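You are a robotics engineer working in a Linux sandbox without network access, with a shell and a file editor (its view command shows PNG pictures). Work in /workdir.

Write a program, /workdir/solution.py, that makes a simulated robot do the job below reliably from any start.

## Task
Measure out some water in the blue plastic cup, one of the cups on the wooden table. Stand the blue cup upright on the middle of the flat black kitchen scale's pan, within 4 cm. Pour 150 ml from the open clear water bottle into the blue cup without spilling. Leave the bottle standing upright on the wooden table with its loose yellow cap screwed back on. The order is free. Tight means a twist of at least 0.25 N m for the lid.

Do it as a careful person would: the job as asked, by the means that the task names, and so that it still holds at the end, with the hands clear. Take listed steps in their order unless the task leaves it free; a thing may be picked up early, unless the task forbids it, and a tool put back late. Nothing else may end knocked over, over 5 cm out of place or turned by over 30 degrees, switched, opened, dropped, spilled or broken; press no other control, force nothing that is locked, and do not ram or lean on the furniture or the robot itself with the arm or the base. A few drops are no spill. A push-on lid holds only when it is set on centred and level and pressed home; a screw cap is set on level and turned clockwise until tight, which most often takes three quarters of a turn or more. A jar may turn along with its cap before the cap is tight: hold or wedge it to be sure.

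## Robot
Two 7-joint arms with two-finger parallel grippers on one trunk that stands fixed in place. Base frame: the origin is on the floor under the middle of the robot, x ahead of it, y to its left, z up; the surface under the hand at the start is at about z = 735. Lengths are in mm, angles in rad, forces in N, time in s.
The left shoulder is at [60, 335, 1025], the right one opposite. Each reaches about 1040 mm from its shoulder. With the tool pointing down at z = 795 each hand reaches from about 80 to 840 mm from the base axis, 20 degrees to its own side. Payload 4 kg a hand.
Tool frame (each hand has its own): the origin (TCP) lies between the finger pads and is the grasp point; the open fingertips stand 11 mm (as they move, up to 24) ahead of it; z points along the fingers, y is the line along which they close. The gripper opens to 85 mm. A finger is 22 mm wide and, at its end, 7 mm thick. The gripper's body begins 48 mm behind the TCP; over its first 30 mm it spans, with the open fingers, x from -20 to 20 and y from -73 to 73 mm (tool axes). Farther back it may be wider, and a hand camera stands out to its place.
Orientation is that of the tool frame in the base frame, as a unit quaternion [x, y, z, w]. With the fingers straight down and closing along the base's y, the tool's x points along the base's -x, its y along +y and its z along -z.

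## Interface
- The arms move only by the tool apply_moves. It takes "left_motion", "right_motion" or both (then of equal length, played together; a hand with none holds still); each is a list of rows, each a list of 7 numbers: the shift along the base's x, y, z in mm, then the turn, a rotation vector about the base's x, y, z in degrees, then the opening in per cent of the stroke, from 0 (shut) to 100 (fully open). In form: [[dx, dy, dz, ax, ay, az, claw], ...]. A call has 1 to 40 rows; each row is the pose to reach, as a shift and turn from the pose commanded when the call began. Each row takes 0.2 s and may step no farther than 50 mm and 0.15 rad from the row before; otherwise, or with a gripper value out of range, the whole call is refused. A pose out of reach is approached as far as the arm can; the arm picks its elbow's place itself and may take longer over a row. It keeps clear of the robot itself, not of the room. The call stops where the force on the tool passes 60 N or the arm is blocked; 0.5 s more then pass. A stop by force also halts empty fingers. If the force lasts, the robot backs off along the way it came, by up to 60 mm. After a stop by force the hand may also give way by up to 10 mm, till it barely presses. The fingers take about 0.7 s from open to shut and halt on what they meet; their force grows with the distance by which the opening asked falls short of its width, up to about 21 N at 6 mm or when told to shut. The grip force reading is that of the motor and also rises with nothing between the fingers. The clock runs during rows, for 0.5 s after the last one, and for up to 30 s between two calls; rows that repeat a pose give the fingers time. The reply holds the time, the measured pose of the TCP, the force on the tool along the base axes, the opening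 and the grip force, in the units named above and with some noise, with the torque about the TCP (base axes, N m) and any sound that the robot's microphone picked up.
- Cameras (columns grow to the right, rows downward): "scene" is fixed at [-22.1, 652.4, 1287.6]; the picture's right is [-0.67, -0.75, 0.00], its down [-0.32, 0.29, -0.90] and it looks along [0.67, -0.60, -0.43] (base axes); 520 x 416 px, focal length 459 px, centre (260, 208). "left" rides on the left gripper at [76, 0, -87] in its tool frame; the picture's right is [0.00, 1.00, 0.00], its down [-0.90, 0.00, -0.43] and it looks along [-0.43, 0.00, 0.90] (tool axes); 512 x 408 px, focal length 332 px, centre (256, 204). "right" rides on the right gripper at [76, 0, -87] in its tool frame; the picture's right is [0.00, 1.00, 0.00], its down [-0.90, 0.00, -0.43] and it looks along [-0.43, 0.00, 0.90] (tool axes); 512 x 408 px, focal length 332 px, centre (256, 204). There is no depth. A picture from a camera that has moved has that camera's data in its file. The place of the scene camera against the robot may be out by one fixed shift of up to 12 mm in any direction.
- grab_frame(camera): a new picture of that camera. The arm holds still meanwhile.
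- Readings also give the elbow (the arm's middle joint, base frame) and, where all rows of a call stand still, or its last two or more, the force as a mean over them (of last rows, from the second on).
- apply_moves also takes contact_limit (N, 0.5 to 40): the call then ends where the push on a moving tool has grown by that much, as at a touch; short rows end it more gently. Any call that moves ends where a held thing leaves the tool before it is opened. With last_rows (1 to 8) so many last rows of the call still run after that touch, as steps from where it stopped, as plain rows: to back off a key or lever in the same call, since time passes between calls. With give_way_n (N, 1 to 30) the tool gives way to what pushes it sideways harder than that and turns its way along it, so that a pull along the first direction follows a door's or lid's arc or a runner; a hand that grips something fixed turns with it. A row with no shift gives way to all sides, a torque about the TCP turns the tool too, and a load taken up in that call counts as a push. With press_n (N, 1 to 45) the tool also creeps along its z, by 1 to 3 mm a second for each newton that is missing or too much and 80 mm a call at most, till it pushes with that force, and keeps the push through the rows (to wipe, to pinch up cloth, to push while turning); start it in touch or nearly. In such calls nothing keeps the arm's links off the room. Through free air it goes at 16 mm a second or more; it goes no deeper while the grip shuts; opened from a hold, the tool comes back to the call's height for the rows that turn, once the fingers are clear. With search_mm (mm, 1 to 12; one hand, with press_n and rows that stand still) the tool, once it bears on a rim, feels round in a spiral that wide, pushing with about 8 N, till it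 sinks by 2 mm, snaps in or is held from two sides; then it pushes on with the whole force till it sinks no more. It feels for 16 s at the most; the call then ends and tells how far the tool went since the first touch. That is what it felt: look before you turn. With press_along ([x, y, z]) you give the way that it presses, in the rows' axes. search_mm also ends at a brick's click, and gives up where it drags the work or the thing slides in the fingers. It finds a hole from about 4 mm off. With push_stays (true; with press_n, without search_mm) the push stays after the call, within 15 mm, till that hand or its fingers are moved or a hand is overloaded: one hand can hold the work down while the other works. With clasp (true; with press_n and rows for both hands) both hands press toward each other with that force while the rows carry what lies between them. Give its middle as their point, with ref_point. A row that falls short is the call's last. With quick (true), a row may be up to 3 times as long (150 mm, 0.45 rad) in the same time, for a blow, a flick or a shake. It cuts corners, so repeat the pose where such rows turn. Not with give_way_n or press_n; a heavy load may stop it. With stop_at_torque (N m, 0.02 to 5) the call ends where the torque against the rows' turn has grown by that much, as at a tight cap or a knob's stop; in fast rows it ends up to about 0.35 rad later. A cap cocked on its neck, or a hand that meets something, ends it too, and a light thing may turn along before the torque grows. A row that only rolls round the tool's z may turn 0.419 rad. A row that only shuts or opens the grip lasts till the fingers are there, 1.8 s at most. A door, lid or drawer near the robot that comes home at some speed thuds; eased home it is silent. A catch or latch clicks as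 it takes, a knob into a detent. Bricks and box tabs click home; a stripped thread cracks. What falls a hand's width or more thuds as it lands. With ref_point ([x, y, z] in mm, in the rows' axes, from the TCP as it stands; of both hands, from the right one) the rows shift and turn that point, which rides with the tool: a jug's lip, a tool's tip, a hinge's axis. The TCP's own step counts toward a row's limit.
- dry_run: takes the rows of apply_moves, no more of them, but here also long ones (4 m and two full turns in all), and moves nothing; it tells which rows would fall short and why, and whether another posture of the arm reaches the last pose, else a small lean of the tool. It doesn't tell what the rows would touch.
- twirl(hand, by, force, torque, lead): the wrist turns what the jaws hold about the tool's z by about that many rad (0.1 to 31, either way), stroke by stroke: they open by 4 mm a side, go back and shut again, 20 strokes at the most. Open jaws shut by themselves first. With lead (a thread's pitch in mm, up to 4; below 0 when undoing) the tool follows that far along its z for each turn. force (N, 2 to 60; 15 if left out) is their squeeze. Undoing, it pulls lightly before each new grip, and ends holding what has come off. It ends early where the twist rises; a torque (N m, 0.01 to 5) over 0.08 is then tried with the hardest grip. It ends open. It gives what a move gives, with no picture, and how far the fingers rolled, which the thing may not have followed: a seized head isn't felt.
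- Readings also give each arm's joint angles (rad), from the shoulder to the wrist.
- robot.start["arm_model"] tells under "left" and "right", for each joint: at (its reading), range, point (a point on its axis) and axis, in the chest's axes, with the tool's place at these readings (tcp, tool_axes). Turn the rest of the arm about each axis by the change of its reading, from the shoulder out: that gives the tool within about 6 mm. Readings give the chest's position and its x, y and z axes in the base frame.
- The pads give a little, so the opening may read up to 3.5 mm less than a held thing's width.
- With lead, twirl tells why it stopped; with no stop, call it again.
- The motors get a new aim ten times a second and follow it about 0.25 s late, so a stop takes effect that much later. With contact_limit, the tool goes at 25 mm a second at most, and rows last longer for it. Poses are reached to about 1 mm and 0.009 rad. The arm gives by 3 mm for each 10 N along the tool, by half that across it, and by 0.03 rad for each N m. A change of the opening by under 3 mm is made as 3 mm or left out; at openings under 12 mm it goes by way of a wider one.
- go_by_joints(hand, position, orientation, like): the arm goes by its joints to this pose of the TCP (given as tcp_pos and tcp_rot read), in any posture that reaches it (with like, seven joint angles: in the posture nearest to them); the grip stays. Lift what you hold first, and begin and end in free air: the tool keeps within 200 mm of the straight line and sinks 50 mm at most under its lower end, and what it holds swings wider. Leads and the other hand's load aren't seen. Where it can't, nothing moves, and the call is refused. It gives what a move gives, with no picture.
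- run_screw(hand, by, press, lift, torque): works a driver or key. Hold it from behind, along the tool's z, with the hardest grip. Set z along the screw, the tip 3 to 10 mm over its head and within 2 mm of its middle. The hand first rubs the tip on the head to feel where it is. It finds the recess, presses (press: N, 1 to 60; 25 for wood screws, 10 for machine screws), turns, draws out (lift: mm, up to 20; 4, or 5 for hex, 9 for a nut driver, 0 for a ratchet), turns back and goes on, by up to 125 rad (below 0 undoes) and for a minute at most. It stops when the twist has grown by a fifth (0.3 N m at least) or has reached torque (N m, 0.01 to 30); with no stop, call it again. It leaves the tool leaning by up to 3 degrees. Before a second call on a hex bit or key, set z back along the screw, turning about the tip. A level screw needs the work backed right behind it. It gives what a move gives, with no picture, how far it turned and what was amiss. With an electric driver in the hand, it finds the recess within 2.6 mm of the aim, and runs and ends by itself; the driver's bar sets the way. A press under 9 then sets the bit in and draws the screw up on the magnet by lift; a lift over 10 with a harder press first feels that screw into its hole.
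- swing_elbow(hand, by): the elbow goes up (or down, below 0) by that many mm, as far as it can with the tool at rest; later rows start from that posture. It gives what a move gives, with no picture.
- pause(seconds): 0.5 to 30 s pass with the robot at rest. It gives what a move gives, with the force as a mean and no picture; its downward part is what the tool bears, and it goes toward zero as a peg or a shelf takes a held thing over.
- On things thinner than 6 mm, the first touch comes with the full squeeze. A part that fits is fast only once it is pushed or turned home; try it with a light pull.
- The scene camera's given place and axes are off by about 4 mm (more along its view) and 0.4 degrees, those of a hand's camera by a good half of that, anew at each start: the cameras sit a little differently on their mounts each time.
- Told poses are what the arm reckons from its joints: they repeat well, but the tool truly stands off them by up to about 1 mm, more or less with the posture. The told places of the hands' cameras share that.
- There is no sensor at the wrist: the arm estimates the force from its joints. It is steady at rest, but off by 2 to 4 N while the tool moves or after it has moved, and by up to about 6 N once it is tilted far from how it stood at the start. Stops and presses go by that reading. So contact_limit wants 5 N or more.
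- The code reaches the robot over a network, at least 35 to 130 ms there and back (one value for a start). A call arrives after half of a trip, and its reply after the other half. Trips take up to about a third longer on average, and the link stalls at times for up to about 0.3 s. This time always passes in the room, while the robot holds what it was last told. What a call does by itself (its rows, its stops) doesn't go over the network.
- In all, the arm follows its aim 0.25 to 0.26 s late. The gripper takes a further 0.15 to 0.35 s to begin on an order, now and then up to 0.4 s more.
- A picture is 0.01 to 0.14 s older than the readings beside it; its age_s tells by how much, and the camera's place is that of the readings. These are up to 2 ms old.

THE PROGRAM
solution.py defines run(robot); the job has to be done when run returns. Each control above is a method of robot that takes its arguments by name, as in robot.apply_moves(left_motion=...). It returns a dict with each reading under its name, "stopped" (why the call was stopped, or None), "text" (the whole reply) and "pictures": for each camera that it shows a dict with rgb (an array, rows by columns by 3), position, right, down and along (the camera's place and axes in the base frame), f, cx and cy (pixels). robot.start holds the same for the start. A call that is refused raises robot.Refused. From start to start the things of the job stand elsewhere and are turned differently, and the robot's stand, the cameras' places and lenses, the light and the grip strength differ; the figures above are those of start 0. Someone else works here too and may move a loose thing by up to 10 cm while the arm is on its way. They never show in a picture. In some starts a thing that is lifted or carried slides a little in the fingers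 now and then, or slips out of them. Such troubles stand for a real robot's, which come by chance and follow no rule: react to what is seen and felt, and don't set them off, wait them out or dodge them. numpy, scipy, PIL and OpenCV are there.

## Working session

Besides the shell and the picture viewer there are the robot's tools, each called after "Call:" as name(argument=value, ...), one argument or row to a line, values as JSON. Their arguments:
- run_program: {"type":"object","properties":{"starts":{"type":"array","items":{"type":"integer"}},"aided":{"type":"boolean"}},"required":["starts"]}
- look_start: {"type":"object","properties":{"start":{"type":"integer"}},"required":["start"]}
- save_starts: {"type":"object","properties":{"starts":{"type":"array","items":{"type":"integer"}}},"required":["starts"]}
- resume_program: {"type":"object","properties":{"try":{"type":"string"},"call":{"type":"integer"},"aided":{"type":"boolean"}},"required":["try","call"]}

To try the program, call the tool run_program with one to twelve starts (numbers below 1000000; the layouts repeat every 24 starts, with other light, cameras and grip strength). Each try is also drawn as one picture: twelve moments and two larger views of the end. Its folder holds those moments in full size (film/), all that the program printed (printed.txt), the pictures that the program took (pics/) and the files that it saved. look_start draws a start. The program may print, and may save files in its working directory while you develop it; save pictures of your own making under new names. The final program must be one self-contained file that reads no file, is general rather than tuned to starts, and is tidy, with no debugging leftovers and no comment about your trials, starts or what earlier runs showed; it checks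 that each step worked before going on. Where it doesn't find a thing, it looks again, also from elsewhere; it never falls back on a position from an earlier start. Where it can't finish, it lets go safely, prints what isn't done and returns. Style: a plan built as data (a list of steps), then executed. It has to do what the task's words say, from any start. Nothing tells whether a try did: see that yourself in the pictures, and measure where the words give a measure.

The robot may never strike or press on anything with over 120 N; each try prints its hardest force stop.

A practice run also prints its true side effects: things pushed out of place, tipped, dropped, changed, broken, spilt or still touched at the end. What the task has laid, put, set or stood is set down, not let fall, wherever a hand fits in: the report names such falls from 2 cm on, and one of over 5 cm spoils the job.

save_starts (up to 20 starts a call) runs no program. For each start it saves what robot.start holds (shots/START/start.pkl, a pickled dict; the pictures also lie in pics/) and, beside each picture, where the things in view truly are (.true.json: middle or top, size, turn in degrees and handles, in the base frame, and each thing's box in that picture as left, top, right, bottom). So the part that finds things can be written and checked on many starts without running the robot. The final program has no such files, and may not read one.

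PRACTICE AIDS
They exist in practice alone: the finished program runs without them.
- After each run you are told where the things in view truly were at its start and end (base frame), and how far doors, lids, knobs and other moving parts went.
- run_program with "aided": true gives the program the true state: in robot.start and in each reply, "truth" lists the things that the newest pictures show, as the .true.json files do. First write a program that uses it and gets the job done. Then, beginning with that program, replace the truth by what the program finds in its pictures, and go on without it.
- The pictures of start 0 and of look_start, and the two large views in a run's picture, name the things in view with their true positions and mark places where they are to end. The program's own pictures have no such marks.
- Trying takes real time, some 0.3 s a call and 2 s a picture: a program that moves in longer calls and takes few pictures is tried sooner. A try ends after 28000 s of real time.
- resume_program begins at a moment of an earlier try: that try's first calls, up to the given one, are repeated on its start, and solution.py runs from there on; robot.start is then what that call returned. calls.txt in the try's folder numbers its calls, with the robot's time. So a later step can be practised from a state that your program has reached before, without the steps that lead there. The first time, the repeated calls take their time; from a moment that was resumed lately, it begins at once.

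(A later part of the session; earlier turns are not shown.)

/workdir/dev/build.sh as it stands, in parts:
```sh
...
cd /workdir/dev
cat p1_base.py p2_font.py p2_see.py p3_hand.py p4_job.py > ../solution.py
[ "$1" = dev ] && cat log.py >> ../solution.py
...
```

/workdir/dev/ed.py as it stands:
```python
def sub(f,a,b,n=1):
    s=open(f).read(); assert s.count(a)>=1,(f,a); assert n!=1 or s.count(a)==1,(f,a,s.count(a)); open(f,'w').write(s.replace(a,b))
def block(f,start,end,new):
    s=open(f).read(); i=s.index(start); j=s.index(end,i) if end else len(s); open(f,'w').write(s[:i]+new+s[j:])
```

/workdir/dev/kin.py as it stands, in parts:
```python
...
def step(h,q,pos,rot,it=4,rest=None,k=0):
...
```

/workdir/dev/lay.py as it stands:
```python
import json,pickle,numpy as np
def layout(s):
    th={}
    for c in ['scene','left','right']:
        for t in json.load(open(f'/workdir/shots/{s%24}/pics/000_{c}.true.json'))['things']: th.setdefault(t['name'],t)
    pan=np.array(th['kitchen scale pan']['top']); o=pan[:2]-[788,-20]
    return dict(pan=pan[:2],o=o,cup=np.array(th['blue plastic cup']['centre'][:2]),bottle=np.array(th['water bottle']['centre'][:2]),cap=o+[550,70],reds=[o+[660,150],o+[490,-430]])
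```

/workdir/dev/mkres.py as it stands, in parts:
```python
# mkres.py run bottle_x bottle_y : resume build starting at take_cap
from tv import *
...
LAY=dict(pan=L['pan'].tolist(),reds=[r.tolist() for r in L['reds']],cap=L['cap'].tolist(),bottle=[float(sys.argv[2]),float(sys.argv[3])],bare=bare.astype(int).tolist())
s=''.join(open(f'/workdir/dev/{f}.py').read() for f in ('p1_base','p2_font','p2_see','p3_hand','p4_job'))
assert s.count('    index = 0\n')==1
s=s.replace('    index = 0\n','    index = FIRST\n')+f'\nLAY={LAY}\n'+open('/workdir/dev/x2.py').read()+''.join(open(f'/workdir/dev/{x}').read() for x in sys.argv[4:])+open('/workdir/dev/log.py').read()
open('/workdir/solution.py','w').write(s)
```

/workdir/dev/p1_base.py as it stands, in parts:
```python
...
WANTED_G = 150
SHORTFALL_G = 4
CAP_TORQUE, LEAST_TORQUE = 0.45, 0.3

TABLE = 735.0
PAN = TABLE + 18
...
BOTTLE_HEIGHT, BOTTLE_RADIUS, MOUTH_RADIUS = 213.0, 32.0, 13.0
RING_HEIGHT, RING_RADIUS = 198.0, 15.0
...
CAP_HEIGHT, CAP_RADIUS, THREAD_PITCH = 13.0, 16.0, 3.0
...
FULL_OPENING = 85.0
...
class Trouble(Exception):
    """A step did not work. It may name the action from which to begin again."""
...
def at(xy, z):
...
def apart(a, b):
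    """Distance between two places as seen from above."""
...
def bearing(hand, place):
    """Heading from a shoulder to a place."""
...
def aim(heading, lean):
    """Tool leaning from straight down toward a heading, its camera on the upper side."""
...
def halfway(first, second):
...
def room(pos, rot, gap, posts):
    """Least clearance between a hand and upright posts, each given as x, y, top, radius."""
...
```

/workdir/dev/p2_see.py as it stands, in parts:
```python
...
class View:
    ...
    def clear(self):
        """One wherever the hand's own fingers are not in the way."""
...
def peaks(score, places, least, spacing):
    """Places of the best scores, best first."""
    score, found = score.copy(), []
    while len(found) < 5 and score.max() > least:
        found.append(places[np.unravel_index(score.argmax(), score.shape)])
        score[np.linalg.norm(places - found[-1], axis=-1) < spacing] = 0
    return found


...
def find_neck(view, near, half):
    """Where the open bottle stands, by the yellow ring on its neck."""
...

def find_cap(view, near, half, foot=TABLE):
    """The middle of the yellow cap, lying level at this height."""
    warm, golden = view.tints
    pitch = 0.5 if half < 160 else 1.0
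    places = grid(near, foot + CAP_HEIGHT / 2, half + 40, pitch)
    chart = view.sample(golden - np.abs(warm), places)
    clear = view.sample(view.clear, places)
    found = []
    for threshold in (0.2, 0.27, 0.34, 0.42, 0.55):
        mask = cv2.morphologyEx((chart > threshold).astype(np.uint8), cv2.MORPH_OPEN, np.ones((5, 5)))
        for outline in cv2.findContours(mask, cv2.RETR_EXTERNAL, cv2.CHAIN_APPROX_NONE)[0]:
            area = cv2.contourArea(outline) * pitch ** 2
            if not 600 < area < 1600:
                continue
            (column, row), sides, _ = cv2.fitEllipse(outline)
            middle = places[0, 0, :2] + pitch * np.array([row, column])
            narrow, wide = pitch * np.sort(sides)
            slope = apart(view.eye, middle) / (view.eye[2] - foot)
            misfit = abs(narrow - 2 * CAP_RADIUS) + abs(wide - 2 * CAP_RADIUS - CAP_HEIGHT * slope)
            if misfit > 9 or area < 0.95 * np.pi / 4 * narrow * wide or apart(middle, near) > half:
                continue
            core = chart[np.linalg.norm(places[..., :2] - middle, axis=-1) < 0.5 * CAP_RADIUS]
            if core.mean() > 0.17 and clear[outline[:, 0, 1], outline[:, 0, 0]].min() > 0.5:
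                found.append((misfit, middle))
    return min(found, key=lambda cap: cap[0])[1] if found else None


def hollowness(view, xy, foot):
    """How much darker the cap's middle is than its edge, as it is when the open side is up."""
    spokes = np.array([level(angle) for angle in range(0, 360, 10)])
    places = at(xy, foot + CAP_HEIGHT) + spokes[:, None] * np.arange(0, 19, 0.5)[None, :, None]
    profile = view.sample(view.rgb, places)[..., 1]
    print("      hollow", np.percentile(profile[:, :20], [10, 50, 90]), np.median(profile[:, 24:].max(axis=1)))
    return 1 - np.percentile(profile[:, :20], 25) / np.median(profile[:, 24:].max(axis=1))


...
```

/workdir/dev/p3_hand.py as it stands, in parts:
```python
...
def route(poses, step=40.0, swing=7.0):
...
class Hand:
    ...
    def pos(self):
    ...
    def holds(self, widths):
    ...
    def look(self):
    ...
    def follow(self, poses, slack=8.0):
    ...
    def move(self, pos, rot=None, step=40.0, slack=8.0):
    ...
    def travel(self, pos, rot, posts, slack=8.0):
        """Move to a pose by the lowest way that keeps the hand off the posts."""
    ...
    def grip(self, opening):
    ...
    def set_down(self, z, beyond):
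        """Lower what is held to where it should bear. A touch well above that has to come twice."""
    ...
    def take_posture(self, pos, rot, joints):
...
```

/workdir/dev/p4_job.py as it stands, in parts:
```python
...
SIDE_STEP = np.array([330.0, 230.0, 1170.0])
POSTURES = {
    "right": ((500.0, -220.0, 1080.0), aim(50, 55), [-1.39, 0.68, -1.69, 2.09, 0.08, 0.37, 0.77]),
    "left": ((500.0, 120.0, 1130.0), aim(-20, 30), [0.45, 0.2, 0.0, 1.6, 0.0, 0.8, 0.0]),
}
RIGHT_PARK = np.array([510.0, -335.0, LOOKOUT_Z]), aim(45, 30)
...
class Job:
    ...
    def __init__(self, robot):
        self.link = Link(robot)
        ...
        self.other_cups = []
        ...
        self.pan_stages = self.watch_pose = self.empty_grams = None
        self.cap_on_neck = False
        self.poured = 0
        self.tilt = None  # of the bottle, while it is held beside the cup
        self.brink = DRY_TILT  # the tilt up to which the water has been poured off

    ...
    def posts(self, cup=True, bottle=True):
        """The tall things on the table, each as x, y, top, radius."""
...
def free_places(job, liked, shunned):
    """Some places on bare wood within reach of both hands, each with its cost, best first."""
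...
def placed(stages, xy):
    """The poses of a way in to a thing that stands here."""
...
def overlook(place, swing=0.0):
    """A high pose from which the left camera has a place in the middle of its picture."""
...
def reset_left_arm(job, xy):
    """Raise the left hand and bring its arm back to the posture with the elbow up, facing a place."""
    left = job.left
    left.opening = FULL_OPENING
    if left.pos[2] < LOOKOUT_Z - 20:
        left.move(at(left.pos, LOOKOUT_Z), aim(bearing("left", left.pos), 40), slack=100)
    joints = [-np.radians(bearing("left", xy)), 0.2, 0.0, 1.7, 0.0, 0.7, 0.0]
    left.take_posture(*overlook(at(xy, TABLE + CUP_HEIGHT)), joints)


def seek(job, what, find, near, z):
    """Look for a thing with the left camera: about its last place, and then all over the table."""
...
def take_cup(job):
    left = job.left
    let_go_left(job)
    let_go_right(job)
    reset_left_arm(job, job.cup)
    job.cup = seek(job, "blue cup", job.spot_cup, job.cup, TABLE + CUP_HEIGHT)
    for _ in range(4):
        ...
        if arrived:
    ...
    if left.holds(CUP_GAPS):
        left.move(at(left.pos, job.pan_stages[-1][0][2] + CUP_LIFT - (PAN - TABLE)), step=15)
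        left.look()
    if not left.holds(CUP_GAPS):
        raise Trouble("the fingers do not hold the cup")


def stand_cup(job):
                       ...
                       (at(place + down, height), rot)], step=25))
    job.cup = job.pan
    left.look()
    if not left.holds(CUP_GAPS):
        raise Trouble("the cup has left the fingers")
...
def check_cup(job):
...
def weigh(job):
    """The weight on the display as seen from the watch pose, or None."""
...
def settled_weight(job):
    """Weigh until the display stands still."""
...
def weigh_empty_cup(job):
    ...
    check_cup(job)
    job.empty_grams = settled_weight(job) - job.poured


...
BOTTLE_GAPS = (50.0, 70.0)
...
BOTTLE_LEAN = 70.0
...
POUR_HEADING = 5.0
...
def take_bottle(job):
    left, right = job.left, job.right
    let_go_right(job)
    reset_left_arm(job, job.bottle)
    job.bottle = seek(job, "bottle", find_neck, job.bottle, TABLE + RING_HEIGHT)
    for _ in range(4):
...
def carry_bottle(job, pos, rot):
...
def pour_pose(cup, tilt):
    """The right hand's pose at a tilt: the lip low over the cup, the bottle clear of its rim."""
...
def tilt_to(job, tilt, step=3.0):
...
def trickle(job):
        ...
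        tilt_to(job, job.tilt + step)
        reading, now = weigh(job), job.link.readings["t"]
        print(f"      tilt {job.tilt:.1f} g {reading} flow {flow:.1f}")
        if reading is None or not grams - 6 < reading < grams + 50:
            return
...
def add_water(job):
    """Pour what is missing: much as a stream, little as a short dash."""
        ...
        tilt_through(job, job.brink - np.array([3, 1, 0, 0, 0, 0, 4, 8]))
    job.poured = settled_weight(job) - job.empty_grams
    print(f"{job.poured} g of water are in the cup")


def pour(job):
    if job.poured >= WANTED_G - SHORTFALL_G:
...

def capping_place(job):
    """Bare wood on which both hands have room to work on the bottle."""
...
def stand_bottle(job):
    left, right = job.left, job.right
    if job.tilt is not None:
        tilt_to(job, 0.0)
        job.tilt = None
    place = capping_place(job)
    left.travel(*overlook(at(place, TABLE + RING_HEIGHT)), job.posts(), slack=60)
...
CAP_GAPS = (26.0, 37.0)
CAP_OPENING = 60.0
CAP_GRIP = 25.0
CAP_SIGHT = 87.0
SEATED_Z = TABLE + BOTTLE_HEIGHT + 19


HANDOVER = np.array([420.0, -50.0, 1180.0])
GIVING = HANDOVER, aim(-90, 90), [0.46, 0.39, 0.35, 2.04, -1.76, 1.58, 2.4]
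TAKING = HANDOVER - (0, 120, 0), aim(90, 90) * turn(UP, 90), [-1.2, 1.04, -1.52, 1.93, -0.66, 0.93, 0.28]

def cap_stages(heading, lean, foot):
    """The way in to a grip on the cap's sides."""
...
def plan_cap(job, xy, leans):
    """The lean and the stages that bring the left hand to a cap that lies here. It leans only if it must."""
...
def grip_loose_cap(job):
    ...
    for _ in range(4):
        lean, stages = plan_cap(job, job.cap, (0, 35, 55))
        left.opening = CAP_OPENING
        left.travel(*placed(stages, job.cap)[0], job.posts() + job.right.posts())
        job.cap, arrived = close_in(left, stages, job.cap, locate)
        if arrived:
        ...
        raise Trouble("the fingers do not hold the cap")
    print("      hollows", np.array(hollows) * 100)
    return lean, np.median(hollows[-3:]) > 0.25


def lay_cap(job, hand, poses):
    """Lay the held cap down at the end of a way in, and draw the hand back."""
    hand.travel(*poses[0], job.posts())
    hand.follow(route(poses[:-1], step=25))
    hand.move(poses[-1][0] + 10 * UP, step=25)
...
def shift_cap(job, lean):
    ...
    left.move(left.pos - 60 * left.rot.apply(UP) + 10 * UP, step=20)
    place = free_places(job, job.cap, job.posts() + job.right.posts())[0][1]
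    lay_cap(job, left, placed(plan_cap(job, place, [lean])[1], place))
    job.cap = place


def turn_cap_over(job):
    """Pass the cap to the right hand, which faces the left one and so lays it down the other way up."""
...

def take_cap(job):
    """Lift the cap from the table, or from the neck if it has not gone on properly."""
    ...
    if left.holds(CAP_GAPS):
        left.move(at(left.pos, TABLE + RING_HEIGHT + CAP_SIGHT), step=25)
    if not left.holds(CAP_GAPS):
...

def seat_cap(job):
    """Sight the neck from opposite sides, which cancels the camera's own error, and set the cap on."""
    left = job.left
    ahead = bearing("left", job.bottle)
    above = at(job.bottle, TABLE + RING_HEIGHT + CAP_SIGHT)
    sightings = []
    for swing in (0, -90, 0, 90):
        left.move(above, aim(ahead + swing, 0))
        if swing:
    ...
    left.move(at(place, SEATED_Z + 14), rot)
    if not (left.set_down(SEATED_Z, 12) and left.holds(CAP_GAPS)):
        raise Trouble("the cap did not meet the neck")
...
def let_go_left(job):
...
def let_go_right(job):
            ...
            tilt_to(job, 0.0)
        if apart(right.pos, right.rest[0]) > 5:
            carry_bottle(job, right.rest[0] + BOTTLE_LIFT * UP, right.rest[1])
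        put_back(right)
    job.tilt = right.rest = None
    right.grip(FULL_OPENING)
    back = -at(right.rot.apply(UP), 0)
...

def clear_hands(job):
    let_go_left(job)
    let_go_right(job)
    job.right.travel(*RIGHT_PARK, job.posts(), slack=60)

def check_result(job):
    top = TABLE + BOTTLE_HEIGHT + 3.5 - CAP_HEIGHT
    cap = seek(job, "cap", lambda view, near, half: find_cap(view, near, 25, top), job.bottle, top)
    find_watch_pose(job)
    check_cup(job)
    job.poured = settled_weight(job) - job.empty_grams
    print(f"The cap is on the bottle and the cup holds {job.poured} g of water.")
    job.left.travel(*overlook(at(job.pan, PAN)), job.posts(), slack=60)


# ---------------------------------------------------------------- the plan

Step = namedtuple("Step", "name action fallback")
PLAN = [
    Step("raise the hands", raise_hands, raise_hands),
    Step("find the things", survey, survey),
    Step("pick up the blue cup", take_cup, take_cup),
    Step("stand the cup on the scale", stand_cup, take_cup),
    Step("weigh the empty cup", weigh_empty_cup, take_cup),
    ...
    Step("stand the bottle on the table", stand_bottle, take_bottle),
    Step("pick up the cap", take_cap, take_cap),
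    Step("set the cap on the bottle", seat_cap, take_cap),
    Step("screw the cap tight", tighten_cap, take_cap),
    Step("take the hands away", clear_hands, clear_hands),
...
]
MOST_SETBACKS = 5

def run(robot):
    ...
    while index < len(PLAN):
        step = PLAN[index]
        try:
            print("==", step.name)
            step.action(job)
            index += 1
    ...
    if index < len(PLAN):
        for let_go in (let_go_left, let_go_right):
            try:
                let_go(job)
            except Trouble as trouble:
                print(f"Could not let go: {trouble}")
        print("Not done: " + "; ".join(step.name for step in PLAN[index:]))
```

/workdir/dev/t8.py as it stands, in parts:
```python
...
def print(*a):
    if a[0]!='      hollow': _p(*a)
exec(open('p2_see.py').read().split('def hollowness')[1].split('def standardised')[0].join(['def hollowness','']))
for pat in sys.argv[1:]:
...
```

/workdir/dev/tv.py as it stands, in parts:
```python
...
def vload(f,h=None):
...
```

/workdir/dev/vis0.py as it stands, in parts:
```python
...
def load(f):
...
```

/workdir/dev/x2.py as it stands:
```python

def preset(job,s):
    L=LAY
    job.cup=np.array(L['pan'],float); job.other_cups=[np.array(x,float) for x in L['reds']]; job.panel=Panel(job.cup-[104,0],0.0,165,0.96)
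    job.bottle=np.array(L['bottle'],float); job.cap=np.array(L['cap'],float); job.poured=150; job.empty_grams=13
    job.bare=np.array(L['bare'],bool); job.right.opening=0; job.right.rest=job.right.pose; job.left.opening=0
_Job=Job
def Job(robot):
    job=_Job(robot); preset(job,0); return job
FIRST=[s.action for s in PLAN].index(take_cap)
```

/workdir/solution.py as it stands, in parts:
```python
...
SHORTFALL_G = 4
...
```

View /workdir/runs/017_start41/film.png

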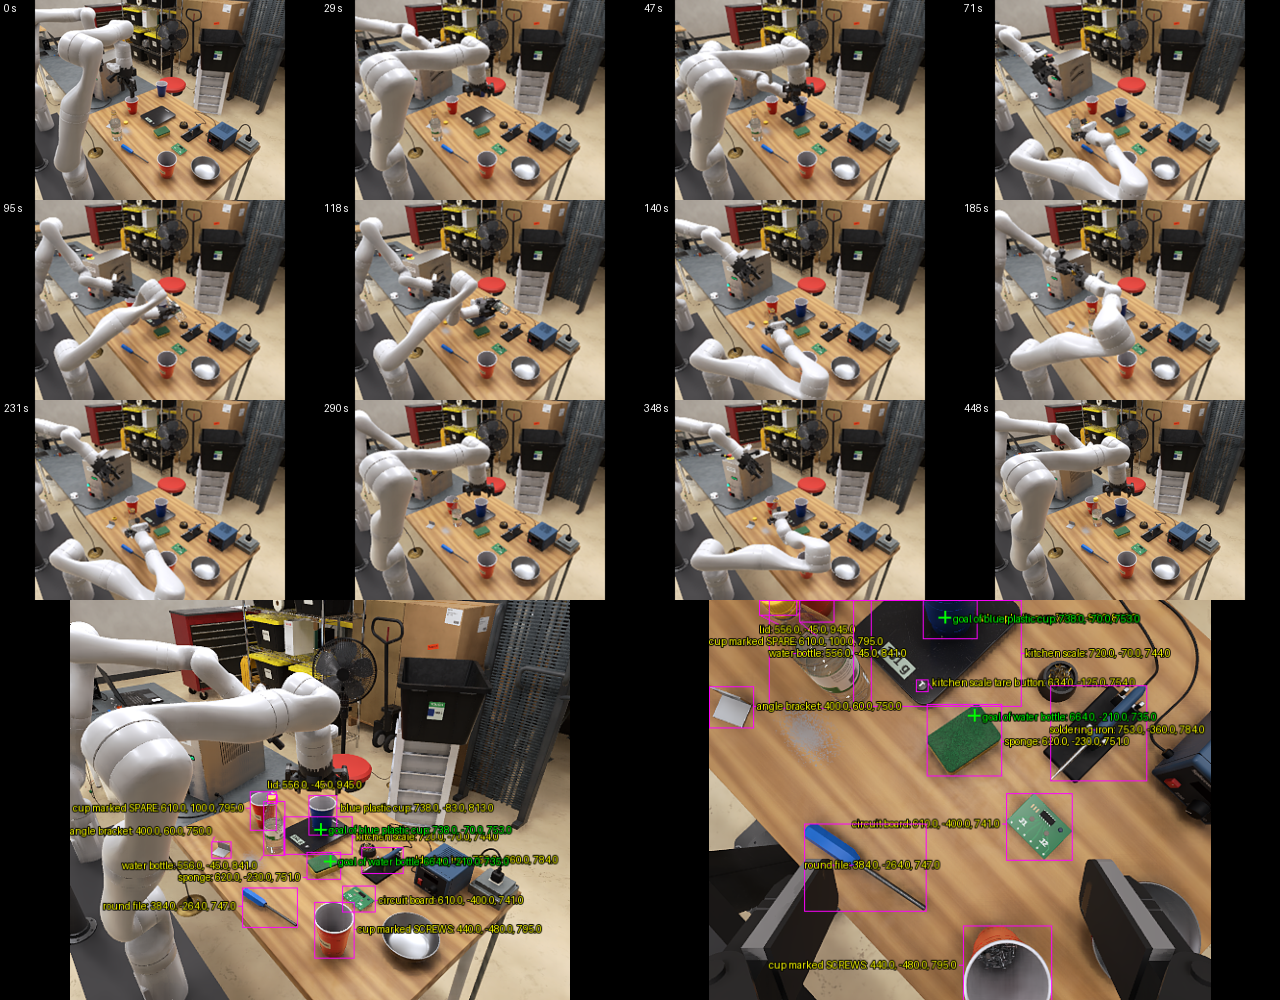

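```bash
cd /workdir/dev; grep -n "look" ../runs/017_start41/log.txt | sed -n 14,26p | cut -c1-140; python3 show.py 017_start41 3 0.8 65 67 69 73 75 77; cat tv.py; f=$(ls ../shots/*/*true.json ../shots/*/pics/*true.json 2>/dev/null| head -1); echo $f; python3 -c "
import json,sys
d=json.load(open('$f'))
for t in (d if isinstance(d,list) else d.get('things',d)):
    if 'table' in str(t): print(t)"
```

```text
77:65 look left  [water [555.0, -44.0, 842.0] 0]
79:67 look left 
81:69 look left 
85:73 look left  [water [555.0, -44.0, 841.0] 0]
88:75 look left 
91:77 look left 
94:79 look left 
125:105 look left  [lid [461.0, 109.0, 741.0] 0]
129:109 look left 
131:111 look left 
133:113 look left 
135:115 look left 
137:117 look left 
import sys,time,pickle,glob
sys.path.insert(0,'/workdir/dev')
exec(''.join(open(f'/workdir/dev/{f}.py').read() for f in ('p1_base','p2_font','p2_see')))
from lay import layout
np.set_printoptions(precision=1,suppress=True,linewidth=200)
def view_of(d,h): return View(d['pictures'][h],np.array(d[h+'_tcp_pos']),Rotation.from_quat(d[h+'_tcp_rot']),d[h+'_finger_gap'])
def vload(f,h=None):
    p=pickle.load(open(f,'rb')); l=p['last']
    h=h or min(('left','right'),key=lambda h:np.linalg.norm(np.array(l[h+'_tcp_pos'])-p['position']))
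    v=View(p,np.array(l[h+'_tcp_pos']),Rotation.from_quat(l[h+'_tcp_rot']),l[h+'_finger_gap']); v.truth={t['name']:t for t in p.get('truth') or []}; return v
if __name__=='__main__':
  for s in range(24):
    L=layout(s); d=pickle.load(open(f'/workdir/shots/{s}/start.pkl','rb'))
    for h in ('right','left'):
        if d[h+'_tcp_pos'][1]>400: continue
        v=view_of(d,h); t=time.time(); c=np.array([700,-80.])
        cups=find_cups(v,c,480); n=find_neck(v,c,480); k=find_cap(v,c,480); p=find_panel(v,c,480)
        e=lambda a,b: '-' if a is None else str(a-b)
        print(s,h[0],'cups',[(round(min(apart(x.xy,y) for y in L['reds']+[L['cup']])),round(x.blueness,2),'B' if apart(x.xy,L['cup'])<20 else '') for x in cups],'neck',e(n,L['bottle']),'cap',e(k,L['cap']),'pan',p and (str(pan_middle(p)-L['pan']),round(p.heading),p.grams,round(p.match,2)),round(time.time()-t,1))
../shots/0/pics/000_left.true.json
{'name': 'wooden table extension', 'top': [764.0, -160.0, 735.0], 'size': [980.0, 700.0], 'yaw': -90.0}
```

View /workdir/dev/g.png

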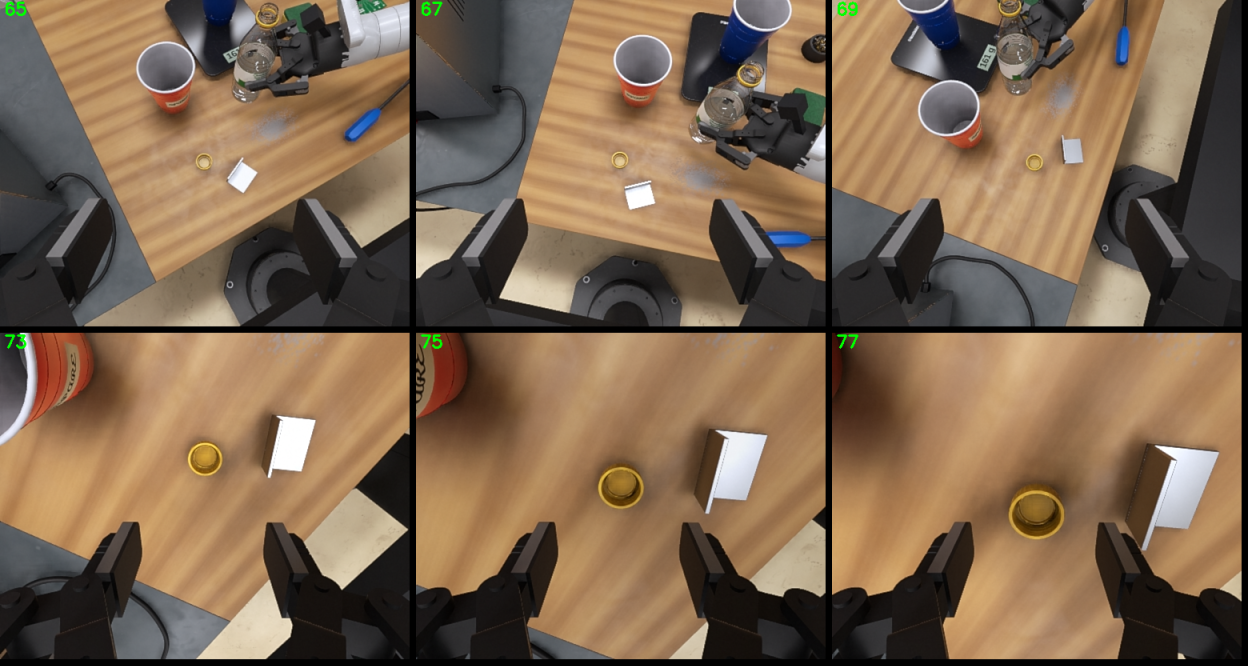

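```bash
cd /workdir/dev; cat > t9.py <<'EOF'
from tv import *
import inspect,re
src=open('p2_see.py').read(); i=src.index('def find_cap'); j=src.index('def hollowness')
exec(src[i:j].replace('def find_cap','def caps').replace('core.mean() > 0.17 and ','').replace('found.append((misfit, middle))','found.append((round(misfit,1), middle, round(float(core.mean()),2),threshold))').replace('return min(found, key=lambda cap: cap[0])[1] if found else None','return found'))
for n in (65,67,69,73):
    v=vload(f'/workdir/runs/017_start41/v{n:03d}.pkl'); print(n,caps(v,np.array([460,110.]),150))
cnt=0
for run in sorted(glob.glob('/workdir/runs/01[24]_start*')):
    L=layout(int(run.split('start')[1]))
    for f in sorted(glob.glob(run+'/v*.pkl'))[:5]:
        v=vload(f); middle = v.eye[:2] + 0.5 * v.axes[2, :2] * (v.eye[2] - TABLE) / -v.axes[2, 2]
        c=caps(v,middle,400); cnt+=1
        bad=[x for x in c if apart(x[1],L['cap'])>15]
        if bad: print(f,bad)
print(cnt)
EOF
python3 t9.py
```

```text
65 [(np.float64(1.2), array([463.1, 110.4]), 0.14, 0.2)]
67 [(np.float64(1.1), array([463.3, 111.2]), 0.17, 0.2)]
69 [(np.float64(2.3), array([462.3, 109. ]), 0.31, 0.2), (np.float64(1.6), array([462.3, 109.4]), 0.31, 0.27), (np.float64(6.0), array([462.4, 109.5]), 0.31, 0.34)]
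73 [(np.float64(2.7), array([461.9, 110.4]), 0.66, 0.2), (np.float64(2.8), array([461.9, 110.3]), 0.66, 0.27), (np.float64(2.8), array([461.9, 110.2]), 0.66, 0.34), (np.float64(3.1), array([462. , 110.1]), 0.66, 0.42), (np.float64(6.8), array([462. , 109.6]), 0.65, 0.55)]
90
```

```bash
cd /workdir/dev; cat > t10.py <<'EOF'
from tv import *
from multiprocessing import Pool
src=open('p2_see.py').read(); i=src.index('def find_cap'); j=src.index('def hollowness')
exec(src[i:j].replace('def find_cap','def caps').replace('core.mean() > 0.17 and ','').replace('found.append((misfit, middle))','found.append((round(misfit,1), middle, round(float(core.mean()),2),threshold))').replace('return min(found, key=lambda cap: cap[0])[1] if found else None','return found'))
def one(f):
    L=layout(int(f.split('start')[1].split('/')[0]))
    v=vload(f)
    if v.axes[2,2]>-0.3: return
    middle = v.eye[:2] + 0.5 * v.axes[2, :2] * (v.eye[2] - TABLE) / -v.axes[2, 2]
    c=caps(v,middle,400)
    bad=[x for x in c if apart(x[1],L['cap'])>15]
    if bad: return f[14:],bad[:2]
fs=[f for run in sorted(glob.glob('/workdir/runs/01[24]_start*')) for k,f in enumerate(sorted(glob.glob(run+'/v*.pkl'))) if k<24 or k%4==0]
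print(len(fs))
for r in Pool(4).map(one,fs):
    if r: print(r)
EOF
timeout 550 python3 t10.py | cut -c1-250 | head -30; nproc
```

```text
648
('014_start38/v034.pkl', [(np.float64(7.7), array([1011.3,  133.9]), 0.23, 0.2)])
('014_start38/v090.pkl', [(np.float64(8.2), array([1010.5,  132.9]), 0.23, 0.2)])
('014_start38/v122.pkl', [(np.float64(7.9), array([1011.3,  133. ]), 0.23, 0.2)])
('014_start38/v130.pkl', [(np.float64(7.4), array([1011.2,  134.3]), 0.23, 0.2)])
2
```

```bash
cd /workdir/dev; cp p4_job.py p4_v2.txt; cat > /tmp/e.py <<'EOF'
import sys; sys.path.insert(0,'/workdir/dev')
from ed import *
f='p2_see.py'
sub(f,'''            if misfit > 9 or area < 0.95 * np.pi / 4 * narrow * wide or apart(middle, near) > half:
                continue
            core = chart[np.linalg.norm(places[..., :2] - middle, axis=-1) < 0.5 * CAP_RADIUS]
            if core.mean() > 0.17 and clear[outline[:, 0, 1], outline[:, 0, 0]].min() > 0.5:
                found.append((misfit, middle))
''','''            whole = area > 0.95 * np.pi / 4 * narrow * wide and clear[outline[:, 0, 1], outline[:, 0, 0]].min() > 0.5
            if whole and misfit < 9 and apart(middle, near) < half:
                found.append((misfit, middle))
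''')
sub(f,'''    print("      hollow", np.percentile(profile[:, :20], [10, 50, 90]), np.median(profile[:, 24:].max(axis=1)))
''','')
f='p4_job.py'
sub(f,'''        self.cap_on_neck = False
        self.poured = 0
''','''        self.camera_error = None  # of the left camera, in tool axes
        self.cap_on_neck = False
        self.poured = 0
''')
sub(f,''' - (PAN - TABLE)), step=15)
        left.look()
''',''' - (PAN - TABLE)), step=15)
''')
sub(f,'''    job.cup = job.pan
    left.look()
''','''    job.cup = job.pan
''')
sub(f,'''    job.empty_grams = settled_weight(job) - job.poured
''','''    if job.empty_grams is None:
        job.empty_grams = settled_weight(job)
''')
sub(f,'''        print(f"      tilt {job.tilt:.1f} g {reading} flow {flow:.1f}")
''','')
sub(f,'''    job.poured = settled_weight(job) - job.empty_grams
    print(f"{job.poured} g of water are in the cup")
''','''    before, job.poured = job.poured, settled_weight(job) - job.empty_grams
    if job.poured < before - 5:
        raise Trouble("the weight on the scale has dropped", weigh_empty_cup)
''')
sub(f,'''    left, right = job.left, job.right
    let_go_right(job)
    reset_left_arm(job, job.bottle)
''','''    left, right = job.left, job.right
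    let_go(job)
    reset_left_arm(job, job.bottle)
''')
sub(f,'''    let_go_left(job)
    let_go_right(job)
    reset_left_arm(job, job.cup)
''','''    let_go(job)
    reset_left_arm(job, job.cup)
''')
sub(f,'''def clear_hands(job):
    let_go_left(job)
    let_go_right(job)
''','''def let_go(job):
    let_go_left(job)
    let_go_right(job)


def clear_hands(job):
    let_go(job)
''')
sub(f,'''SEATED_Z = TABLE + BOTTLE_HEIGHT + 19


HANDOVER''','''SEATED_Z = TABLE + BOTTLE_HEIGHT + 19
HOLLOW = 0.33
# Where the hands face each other to pass the cap: TCP, turn and joint angles.
HANDOVER''')
sub(f,'''def cap_stages(''','''def sight_neck(job):
    """Find the held bottle's neck from opposite sides, which cancels the camera's own error."""
    left = job.left
    let_go_left(job)
    if not job.right.holds(BOTTLE_GAPS):
        raise Trouble("the bottle is not held", take_bottle)
    ahead = bearing("left", job.bottle)
    above = at(job.bottle, TABLE + RING_HEIGHT + CAP_SIGHT)
    left.travel(above, aim(ahead, 0), job.posts())
    sightings = []
    for swing in (-90, 0, 90):
        left.move(above, aim(ahead + swing, 0))
        if swing:
            sightings.append(find_neck(left.look(), job.bottle, 30))
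    if any(sighting is None for sighting in sightings):
        raise Trouble("the neck is not seen from above", take_bottle)
    job.bottle = np.mean(sightings, axis=0)
    job.camera_error = left.rot.inv().apply(at(sightings[1] - job.bottle, 0))


def cap_stages(''')
sub(f,'''        lean, stages = plan_cap(job, job.cap, (0, 35, 55))
''','''        lean, stages = plan_cap(job, job.cap, (0, 35, 55))
        if min(room(*pose, CAP_OPENING, job.right.posts()) for pose in placed(stages, job.cap)) < 0:
            raise Trouble("the hand that holds the bottle is in the way", take_bottle)
''')
sub(f,'''    print("      hollows", np.array(hollows) * 100)
    return lean, np.median(hollows[-3:]) > 0.25
''','''    return lean, np.median(hollows[-3:]) > HOLLOW
''')
sub(f,'''def lay_cap(job, hand, poses):
    """Lay the held cap down at the end of a way in, and draw the hand back."""
    hand.travel(*poses[0], job.posts())
''','''def lay_cap(hand, poses, posts):
    """Lay the held cap down at the end of a way in, and draw the hand back."""
    hand.travel(*poses[0], posts)
''')
sub(f,'''    place = free_places(job, job.cap, job.posts() + job.right.posts())[0][1]
    lay_cap(job, left, placed(plan_cap(job, place, [lean])[1], place))
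''','''    posts = job.posts() + job.right.posts()
    place = free_places(job, job.cap, posts)[0][1]
    lay_cap(left, placed(plan_cap(job, place, [lean])[1], place), posts)
''')
block(f,'def turn_cap_over','def take_cap','''def pass_cap(job):
    """Hand the cap over with the hands face to face and their fingers crosswise."""
    left, right = job.left, job.right
    left.take_posture(*GIVING)
    left.move(*GIVING[:2])
    right.opening = CAP_OPENING
    right.take_posture(*TAKING)
    right.move(*TAKING[:2])
    right.move(HANDOVER - (0, 2 * CAP_GRIP - CAP_HEIGHT, 0), TAKING[1], step=10)
    right.grip(0)
    taken = right.holds(CAP_GAPS)
    (left if taken else right).grip(CAP_OPENING)
    right.move(*TAKING[:2], step=15)
    left.take_posture(SIDE_STEP, aim(0, 20), POSTURES["left"][2])
    if not taken:
        raise Trouble("the right hand did not get hold of the cap")


def turn_cap_over(job):
    """Pass the cap to the right hand, which so comes to lay it down the other way up."""
    left, right = job.left, job.right
    left.move(at(left.pos, SEATED_Z + 60), step=25)
    let_go_right(job)
    right.travel(*RIGHT_PARK, job.posts(), slack=60)
    try:
        pass_cap(job)
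        job.cap = free_places(job, job.cap, job.posts())[0][1]
        heading = bearing("right", job.cap)
        right.take_posture(at(job.cap, SEATED_Z + 60), aim(heading, 0),
                           [-np.radians(heading), 0.8, 0.0, 0.9, 0.0, 1.5, 0.0])
        lay_cap(right, placed(cap_stages(heading, 0, TABLE), job.cap), job.posts())
    finally:
        right.opening = FULL_OPENING
        right.move(at(right.pos, max(right.pos[2], SEATED_Z + 60)))
        right.take_posture(*POSTURES["right"])


''')
sub(f,'''    left = job.left
    if job.cap_on_neck:
''','''    left = job.left
    if not job.right.holds(BOTTLE_GAPS):
        raise Trouble("the bottle is not held", take_bottle)
    if job.cap_on_neck:
''')
sub(f,'left.move(at(left.pos, TABLE + RING_HEIGHT + CAP_SIGHT), step=25)','left.move(at(left.pos, SEATED_Z + 25), step=25)')
block(f,'def seat_cap','    if not (left.set_down(SEATED_Z','''def seat_cap(job):
    left = job.left
    rot = aim(bearing("left", job.bottle) + 45, 0)
    # The camera's error has put the cap off the middle of the pads, along their width.
    place = at(job.bottle, 0) + rot.apply([0.8 * job.camera_error[0], 0, 0])
    left.follow(route([left.pose, (at(place, left.pos[2]), halfway(left.rot, rot)), (at(place, SEATED_Z + 18), rot)]))
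    left.move(at(place, SEATED_Z + 14), rot)
''')
sub(f,'''    cap = seek(job, "cap", lambda view, near, half: find_cap(view, near, 25, top), job.bottle, top)
''','''    seek(job, "cap", lambda view, near, _: find_cap(view, near, 25, top), job.bottle, top)
''')
sub(f,'''    print(f"The cap is on the bottle and the cup holds {job.poured} g of water.")
    job.left.travel(*overlook(at(job.pan, PAN)), job.posts(), slack=60)
''','''    job.left.travel(*overlook(at(job.pan, PAN)), job.posts(), slack=60)
    print(f"The cap is on the bottle and the cup holds {job.poured} g of water.")
    if abs(job.poured - WANTED_G) > LEEWAY_G:
        print(f"Not done: measure out {WANTED_G} g of water")
''')
sub(f,'''    Step("pick up the cap", take_cap, take_cap),
    Step("set the cap on the bottle", seat_cap, take_cap),
''','''    Step("sight the bottle's neck", sight_neck, sight_neck),
    Step("pick up the cap", take_cap, take_cap),
    Step("set the cap on the bottle", seat_cap, sight_neck),
''')
sub(f,'MOST_SETBACKS = 5','MOST_SETBACKS = 7')
sub(f,'''            print("==", step.name)
''','')
sub(f,'''        for let_go in (let_go_left, let_go_right):
            try:
                let_go(job)
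''','''        for release in (let_go_left, let_go_right):
            try:
                release(job)
''')
sub('p1_base.py','SHORTFALL_G = 4\n','SHORTFALL_G, LEEWAY_G = 4, 10\n')
EOF
python3 /tmp/e.py; sed -n 1,12p p2_font.py | cut -c1-150; cat summ2.py; cat t5.py
```

```text
# ---------------------------------------------------------------- seeing

Cup = namedtuple("Cup", "xy blueness")
Panel = namedtuple("Panel", "xy heading grams match")

# The scale's digits and its "g", one character to the millimetre.
FONT = """
    .++.    |    ..+     |   .+++.    |   ..++.    |      ...   |  ...+++++  |    .++.    | .++++++++  |   ..++.    |    .++.    |            |
  .#####+   |  .+###.    | .#######.  |  +######.  |     .###.  | .########  |  .######.  | #########+ | .+######.  |  +#####+.  |            |
 .###..##+  | .#####.    | +##+++###  | +###++###. |     ####.  | +##+....   |  ###++###  | .++++.+##+ | +##+..###. | +###..##+  |            |
 +##   +##  | +#.+##.    | ##+   +##  | ##+   .##. |    +####.  | +##        | +##.  .+.  |       .##. | ##+   .##. | ###   .##. |            |
import sys,glob,re,pickle,numpy as np,os
from scipy.spatial.transform import Rotation
for pat in sys.argv[1:]:
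  for d in sorted(glob.glob(f'/workdir/runs/{pat}*')):
    if not os.path.exists(d+'/log.txt'): print(d,'no log'); continue
    L=open(d+'/log.txt').read().split('\n'); step=''; notes=[]; pos={}; pours=[]; gs=[]
    for l in L:
        if l.startswith('=='): step=l[3:]
        if l.startswith(('Could','Not done')) or 'REFUSED' in l: notes.append(l[:130])
        if 'of water are' in l: pours.append(l.split()[0])
        if ' dry ' in l and 'short' in l: notes.append('dry:'+l[l.index('(row'):][:60] if '(row' in l else l[:80])
        m=re.search(r"'fingers rolled': ([\d.-]+)",l)
        if m: notes.append(f"roll {m[1]} z {re.search(r't [\d.]+ \[[^,]+, [^,]+, ([\d.]+)',l)[1]}"+('' if 'torque asked' in l else ' NOTORQUE '+l[-200:]))
        if 'search_mm' in l: notes.append('SEARCH')
        if re.search(r'sound|heard|thud|click|crack',l): notes.append('SOUND '+l[:5]+l[-100:])
        if re.match(r'\d+ apply',l) and 'stopped' in l and 'contact_limit' not in l: notes.append('STOP '+l[:12]+l[l.index('stopped'):])
        for n,x,y,z,t in re.findall(r'\[(blue |water|lid|kitch) \[([\d.-]+), ([\d.-]+), ([\d.-]+)\] (\S+)\]',l):
            p=np.array([x,y,z],float)
            if n in pos and np.abs(p-pos[n]).max()>4:
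                own={'blue ':('stand the cup','weigh the'),'water':('pour','stand the bottle'),'lid':('set the cap','check'),'kitch':()}[n]
                lifted=n=='blue ' and p[2]>800 and step.startswith('pick up the blue')
                if not step.startswith(own or 'zzz') and not lifted: notes.append(f'MOVED {n} {pos[n]}->{p} @{l.split()[0]}')
            pos[n]=p
    # slides
    sl=[]
    for f in sorted(glob.glob(d+'/v*.pkl')):
        p=pickle.load(open(f,'rb')); l=p['last']
        for t in p.get('truth') or []:
            for name,h,lo,hi in (('water bottle','right',50,70),('lid','left',26,35),('blue plastic cup','left',3,16)):
                if t['name']==name and lo<l[h+'_finger_gap']<hi:
                    sl.append((name[0],int(f[-7:-4]),Rotation.from_quat(l[h+'_tcp_rot']).inv().apply(np.array(t['centre'])-l[h+'_tcp_pos'])))
    for k in 'wlb':
        a=np.array([s[2] for s in sl if s[0]==k])
        if len(a) and np.ptp(a,axis=0).max()>3.5: notes.append(f'SLIDE {k} {np.ptp(a,axis=0).round()}')
        if len(a) and k=='l' and abs(a[0][2]-18.5)>2.5: notes.append(f'cap in hand {a[0].round()}')
    print(d.split('/')[-1],'pour',pours,'; '.join(notes))
from tv import *
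import re
for run in sys.argv[1:]:
    lines=open(f'/workdir/runs/{run}/log.txt').read().split('\n'); out=[]; n=None
    for l in lines:
        m=re.match(r'(\d+) look',l)
        if m: n=int(m[1])
        m=re.match(r'\s+tilt ([\d.]+) g (\S+)',l)
        if m:
            last=pickle.load(open(f'/workdir/runs/{run}/v{n:03d}.pkl','rb'))['last']
            r=Rotation.from_quat(last['right_tcp_rot'])*aim(5,70).inv()
            t=-r.as_rotvec(degrees=True)@level(5)
            if float(m[1])>72: out.append(f"{m[1]}({t-float(m[1]):+.1f}):{m[2]}")
        if 'of water are' in l: out.append('=>'+l.split()[0])
    print(run,' '.join(out))
```

```bash
cd /workdir/dev; cat > /tmp/e.py <<'EOF'
import sys; sys.path.insert(0,'/workdir/dev')
from ed import *
f='p4_job.py'
sub(f,'''has dropped", weigh_empty_cup)''','''has dropped", pour)''')
block(f,'def pour(job):','def capping_place','''def right_bottle(job):
    """Bring the bottle upright from the tilt that the hand has really reached."""
    job.tilt = np.degrees((job.right.rot * aim(POUR_HEADING, BOTTLE_LEAN).inv()).magnitude())
    tilt_to(job, 0.0)


def pour(job):
    if job.poured >= WANTED_G - SHORTFALL_G:
        return
    carry_bottle(job, *pour_pose(job.cup, 0))
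    job.tilt = 0.0
    job.left.travel(*job.watch_pose, job.posts(bottle=False), slack=20)
    job.poured = settled_weight(job) - job.empty_grams
    check_cup(job)
    try:
        for _ in range(15):
            if not job.right.holds(BOTTLE_GAPS):
                raise Trouble("the bottle has left the fingers")
            if job.poured >= WANTED_G - SHORTFALL_G:
                return
            add_water(job)
        raise Trouble("the cup is still short of water")
    finally:
        right_bottle(job)


''')
sub(f,'''    if job.tilt is not None:
        tilt_to(job, 0.0)
        job.tilt = None
    place = capping''','''    place = capping''')
sub(f,'''        if job.tilt is not None:
            tilt_to(job, 0.0)
        if apart(right.pos''','''        if apart(right.pos''')
sub(f,'    job.tilt = right.rest = None\n','    right.rest = None\n')
sub(f,'        self.tilt = None  # of the bottle, while it is held beside the cup\n','        self.tilt = 0.0  # of the bottle\n')
EOF
python3 /tmp/e.py
cat > parts.py <<'EOF'
def source(dev):
    s=''.join(open(f'/workdir/dev/{f}.py').read() for f in ('p1_base','p2_font','p2_see','p3_hand','p4_job'))
    def after(a,b):
        nonlocal s
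        assert s.count(a)==1,a; s=s.replace(a,a+b)
    if dev:
        after('''        reading, now = weigh(job), job.link.readings["t"]\n''','''        print(f"      tilt {job.tilt:.1f} g {reading} flow {flow:.1f}")\n''')
        after('''    before, job.poured = job.poured, settled_weight(job) - job.empty_grams\n''','''    print(f"{job.poured} g of water are in the cup")\n''')
        after('''        step = PLAN[index]\n''','''        print("==", step.name)\n''')
        after('''    job.camera_error = left.rot.inv().apply(at(sightings[1] - job.bottle, 0))\n''','''    print("      neck", job.bottle, "camera", job.camera_error)\n''')
    return s
if __name__=='__main__':
    import sys
    dev=len(sys.argv)>1 and sys.argv[1]=='dev'
    open('/workdir/solution.py','w').write(source(dev)+(open('/workdir/dev/log.py').read() if dev else ''))
EOF
cat > build.sh <<'EOF'
#!/bin/bash
cd /workdir/dev
python3 parts.py $1 && python3 -m py_compile ../solution.py && wc -l ../solution.py
rm -rf ../__pycache__
EOF
python3 - <<'EOF'
import sys; sys.path.insert(0,'/workdir/dev')
from ed import *
sub('mkres.py',"""s=''.join(open(f'/workdir/dev/{f}.py').read() for f in ('p1_base','p2_font','p2_see','p3_hand','p4_job'))""","import parts; s=parts.source(True)")
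sub('x2.py','.index(take_cap)','.index(sight_neck)')
sub('summ2.py',"'lid':('set the cap','check')","'lid':('set the cap','check')")
EOF
./build.sh dev; python3 -m pyflakes ../solution.py 2>&1 | head
```

```text
1425 ../solution.py
python3.13: No module named pyflakes
```

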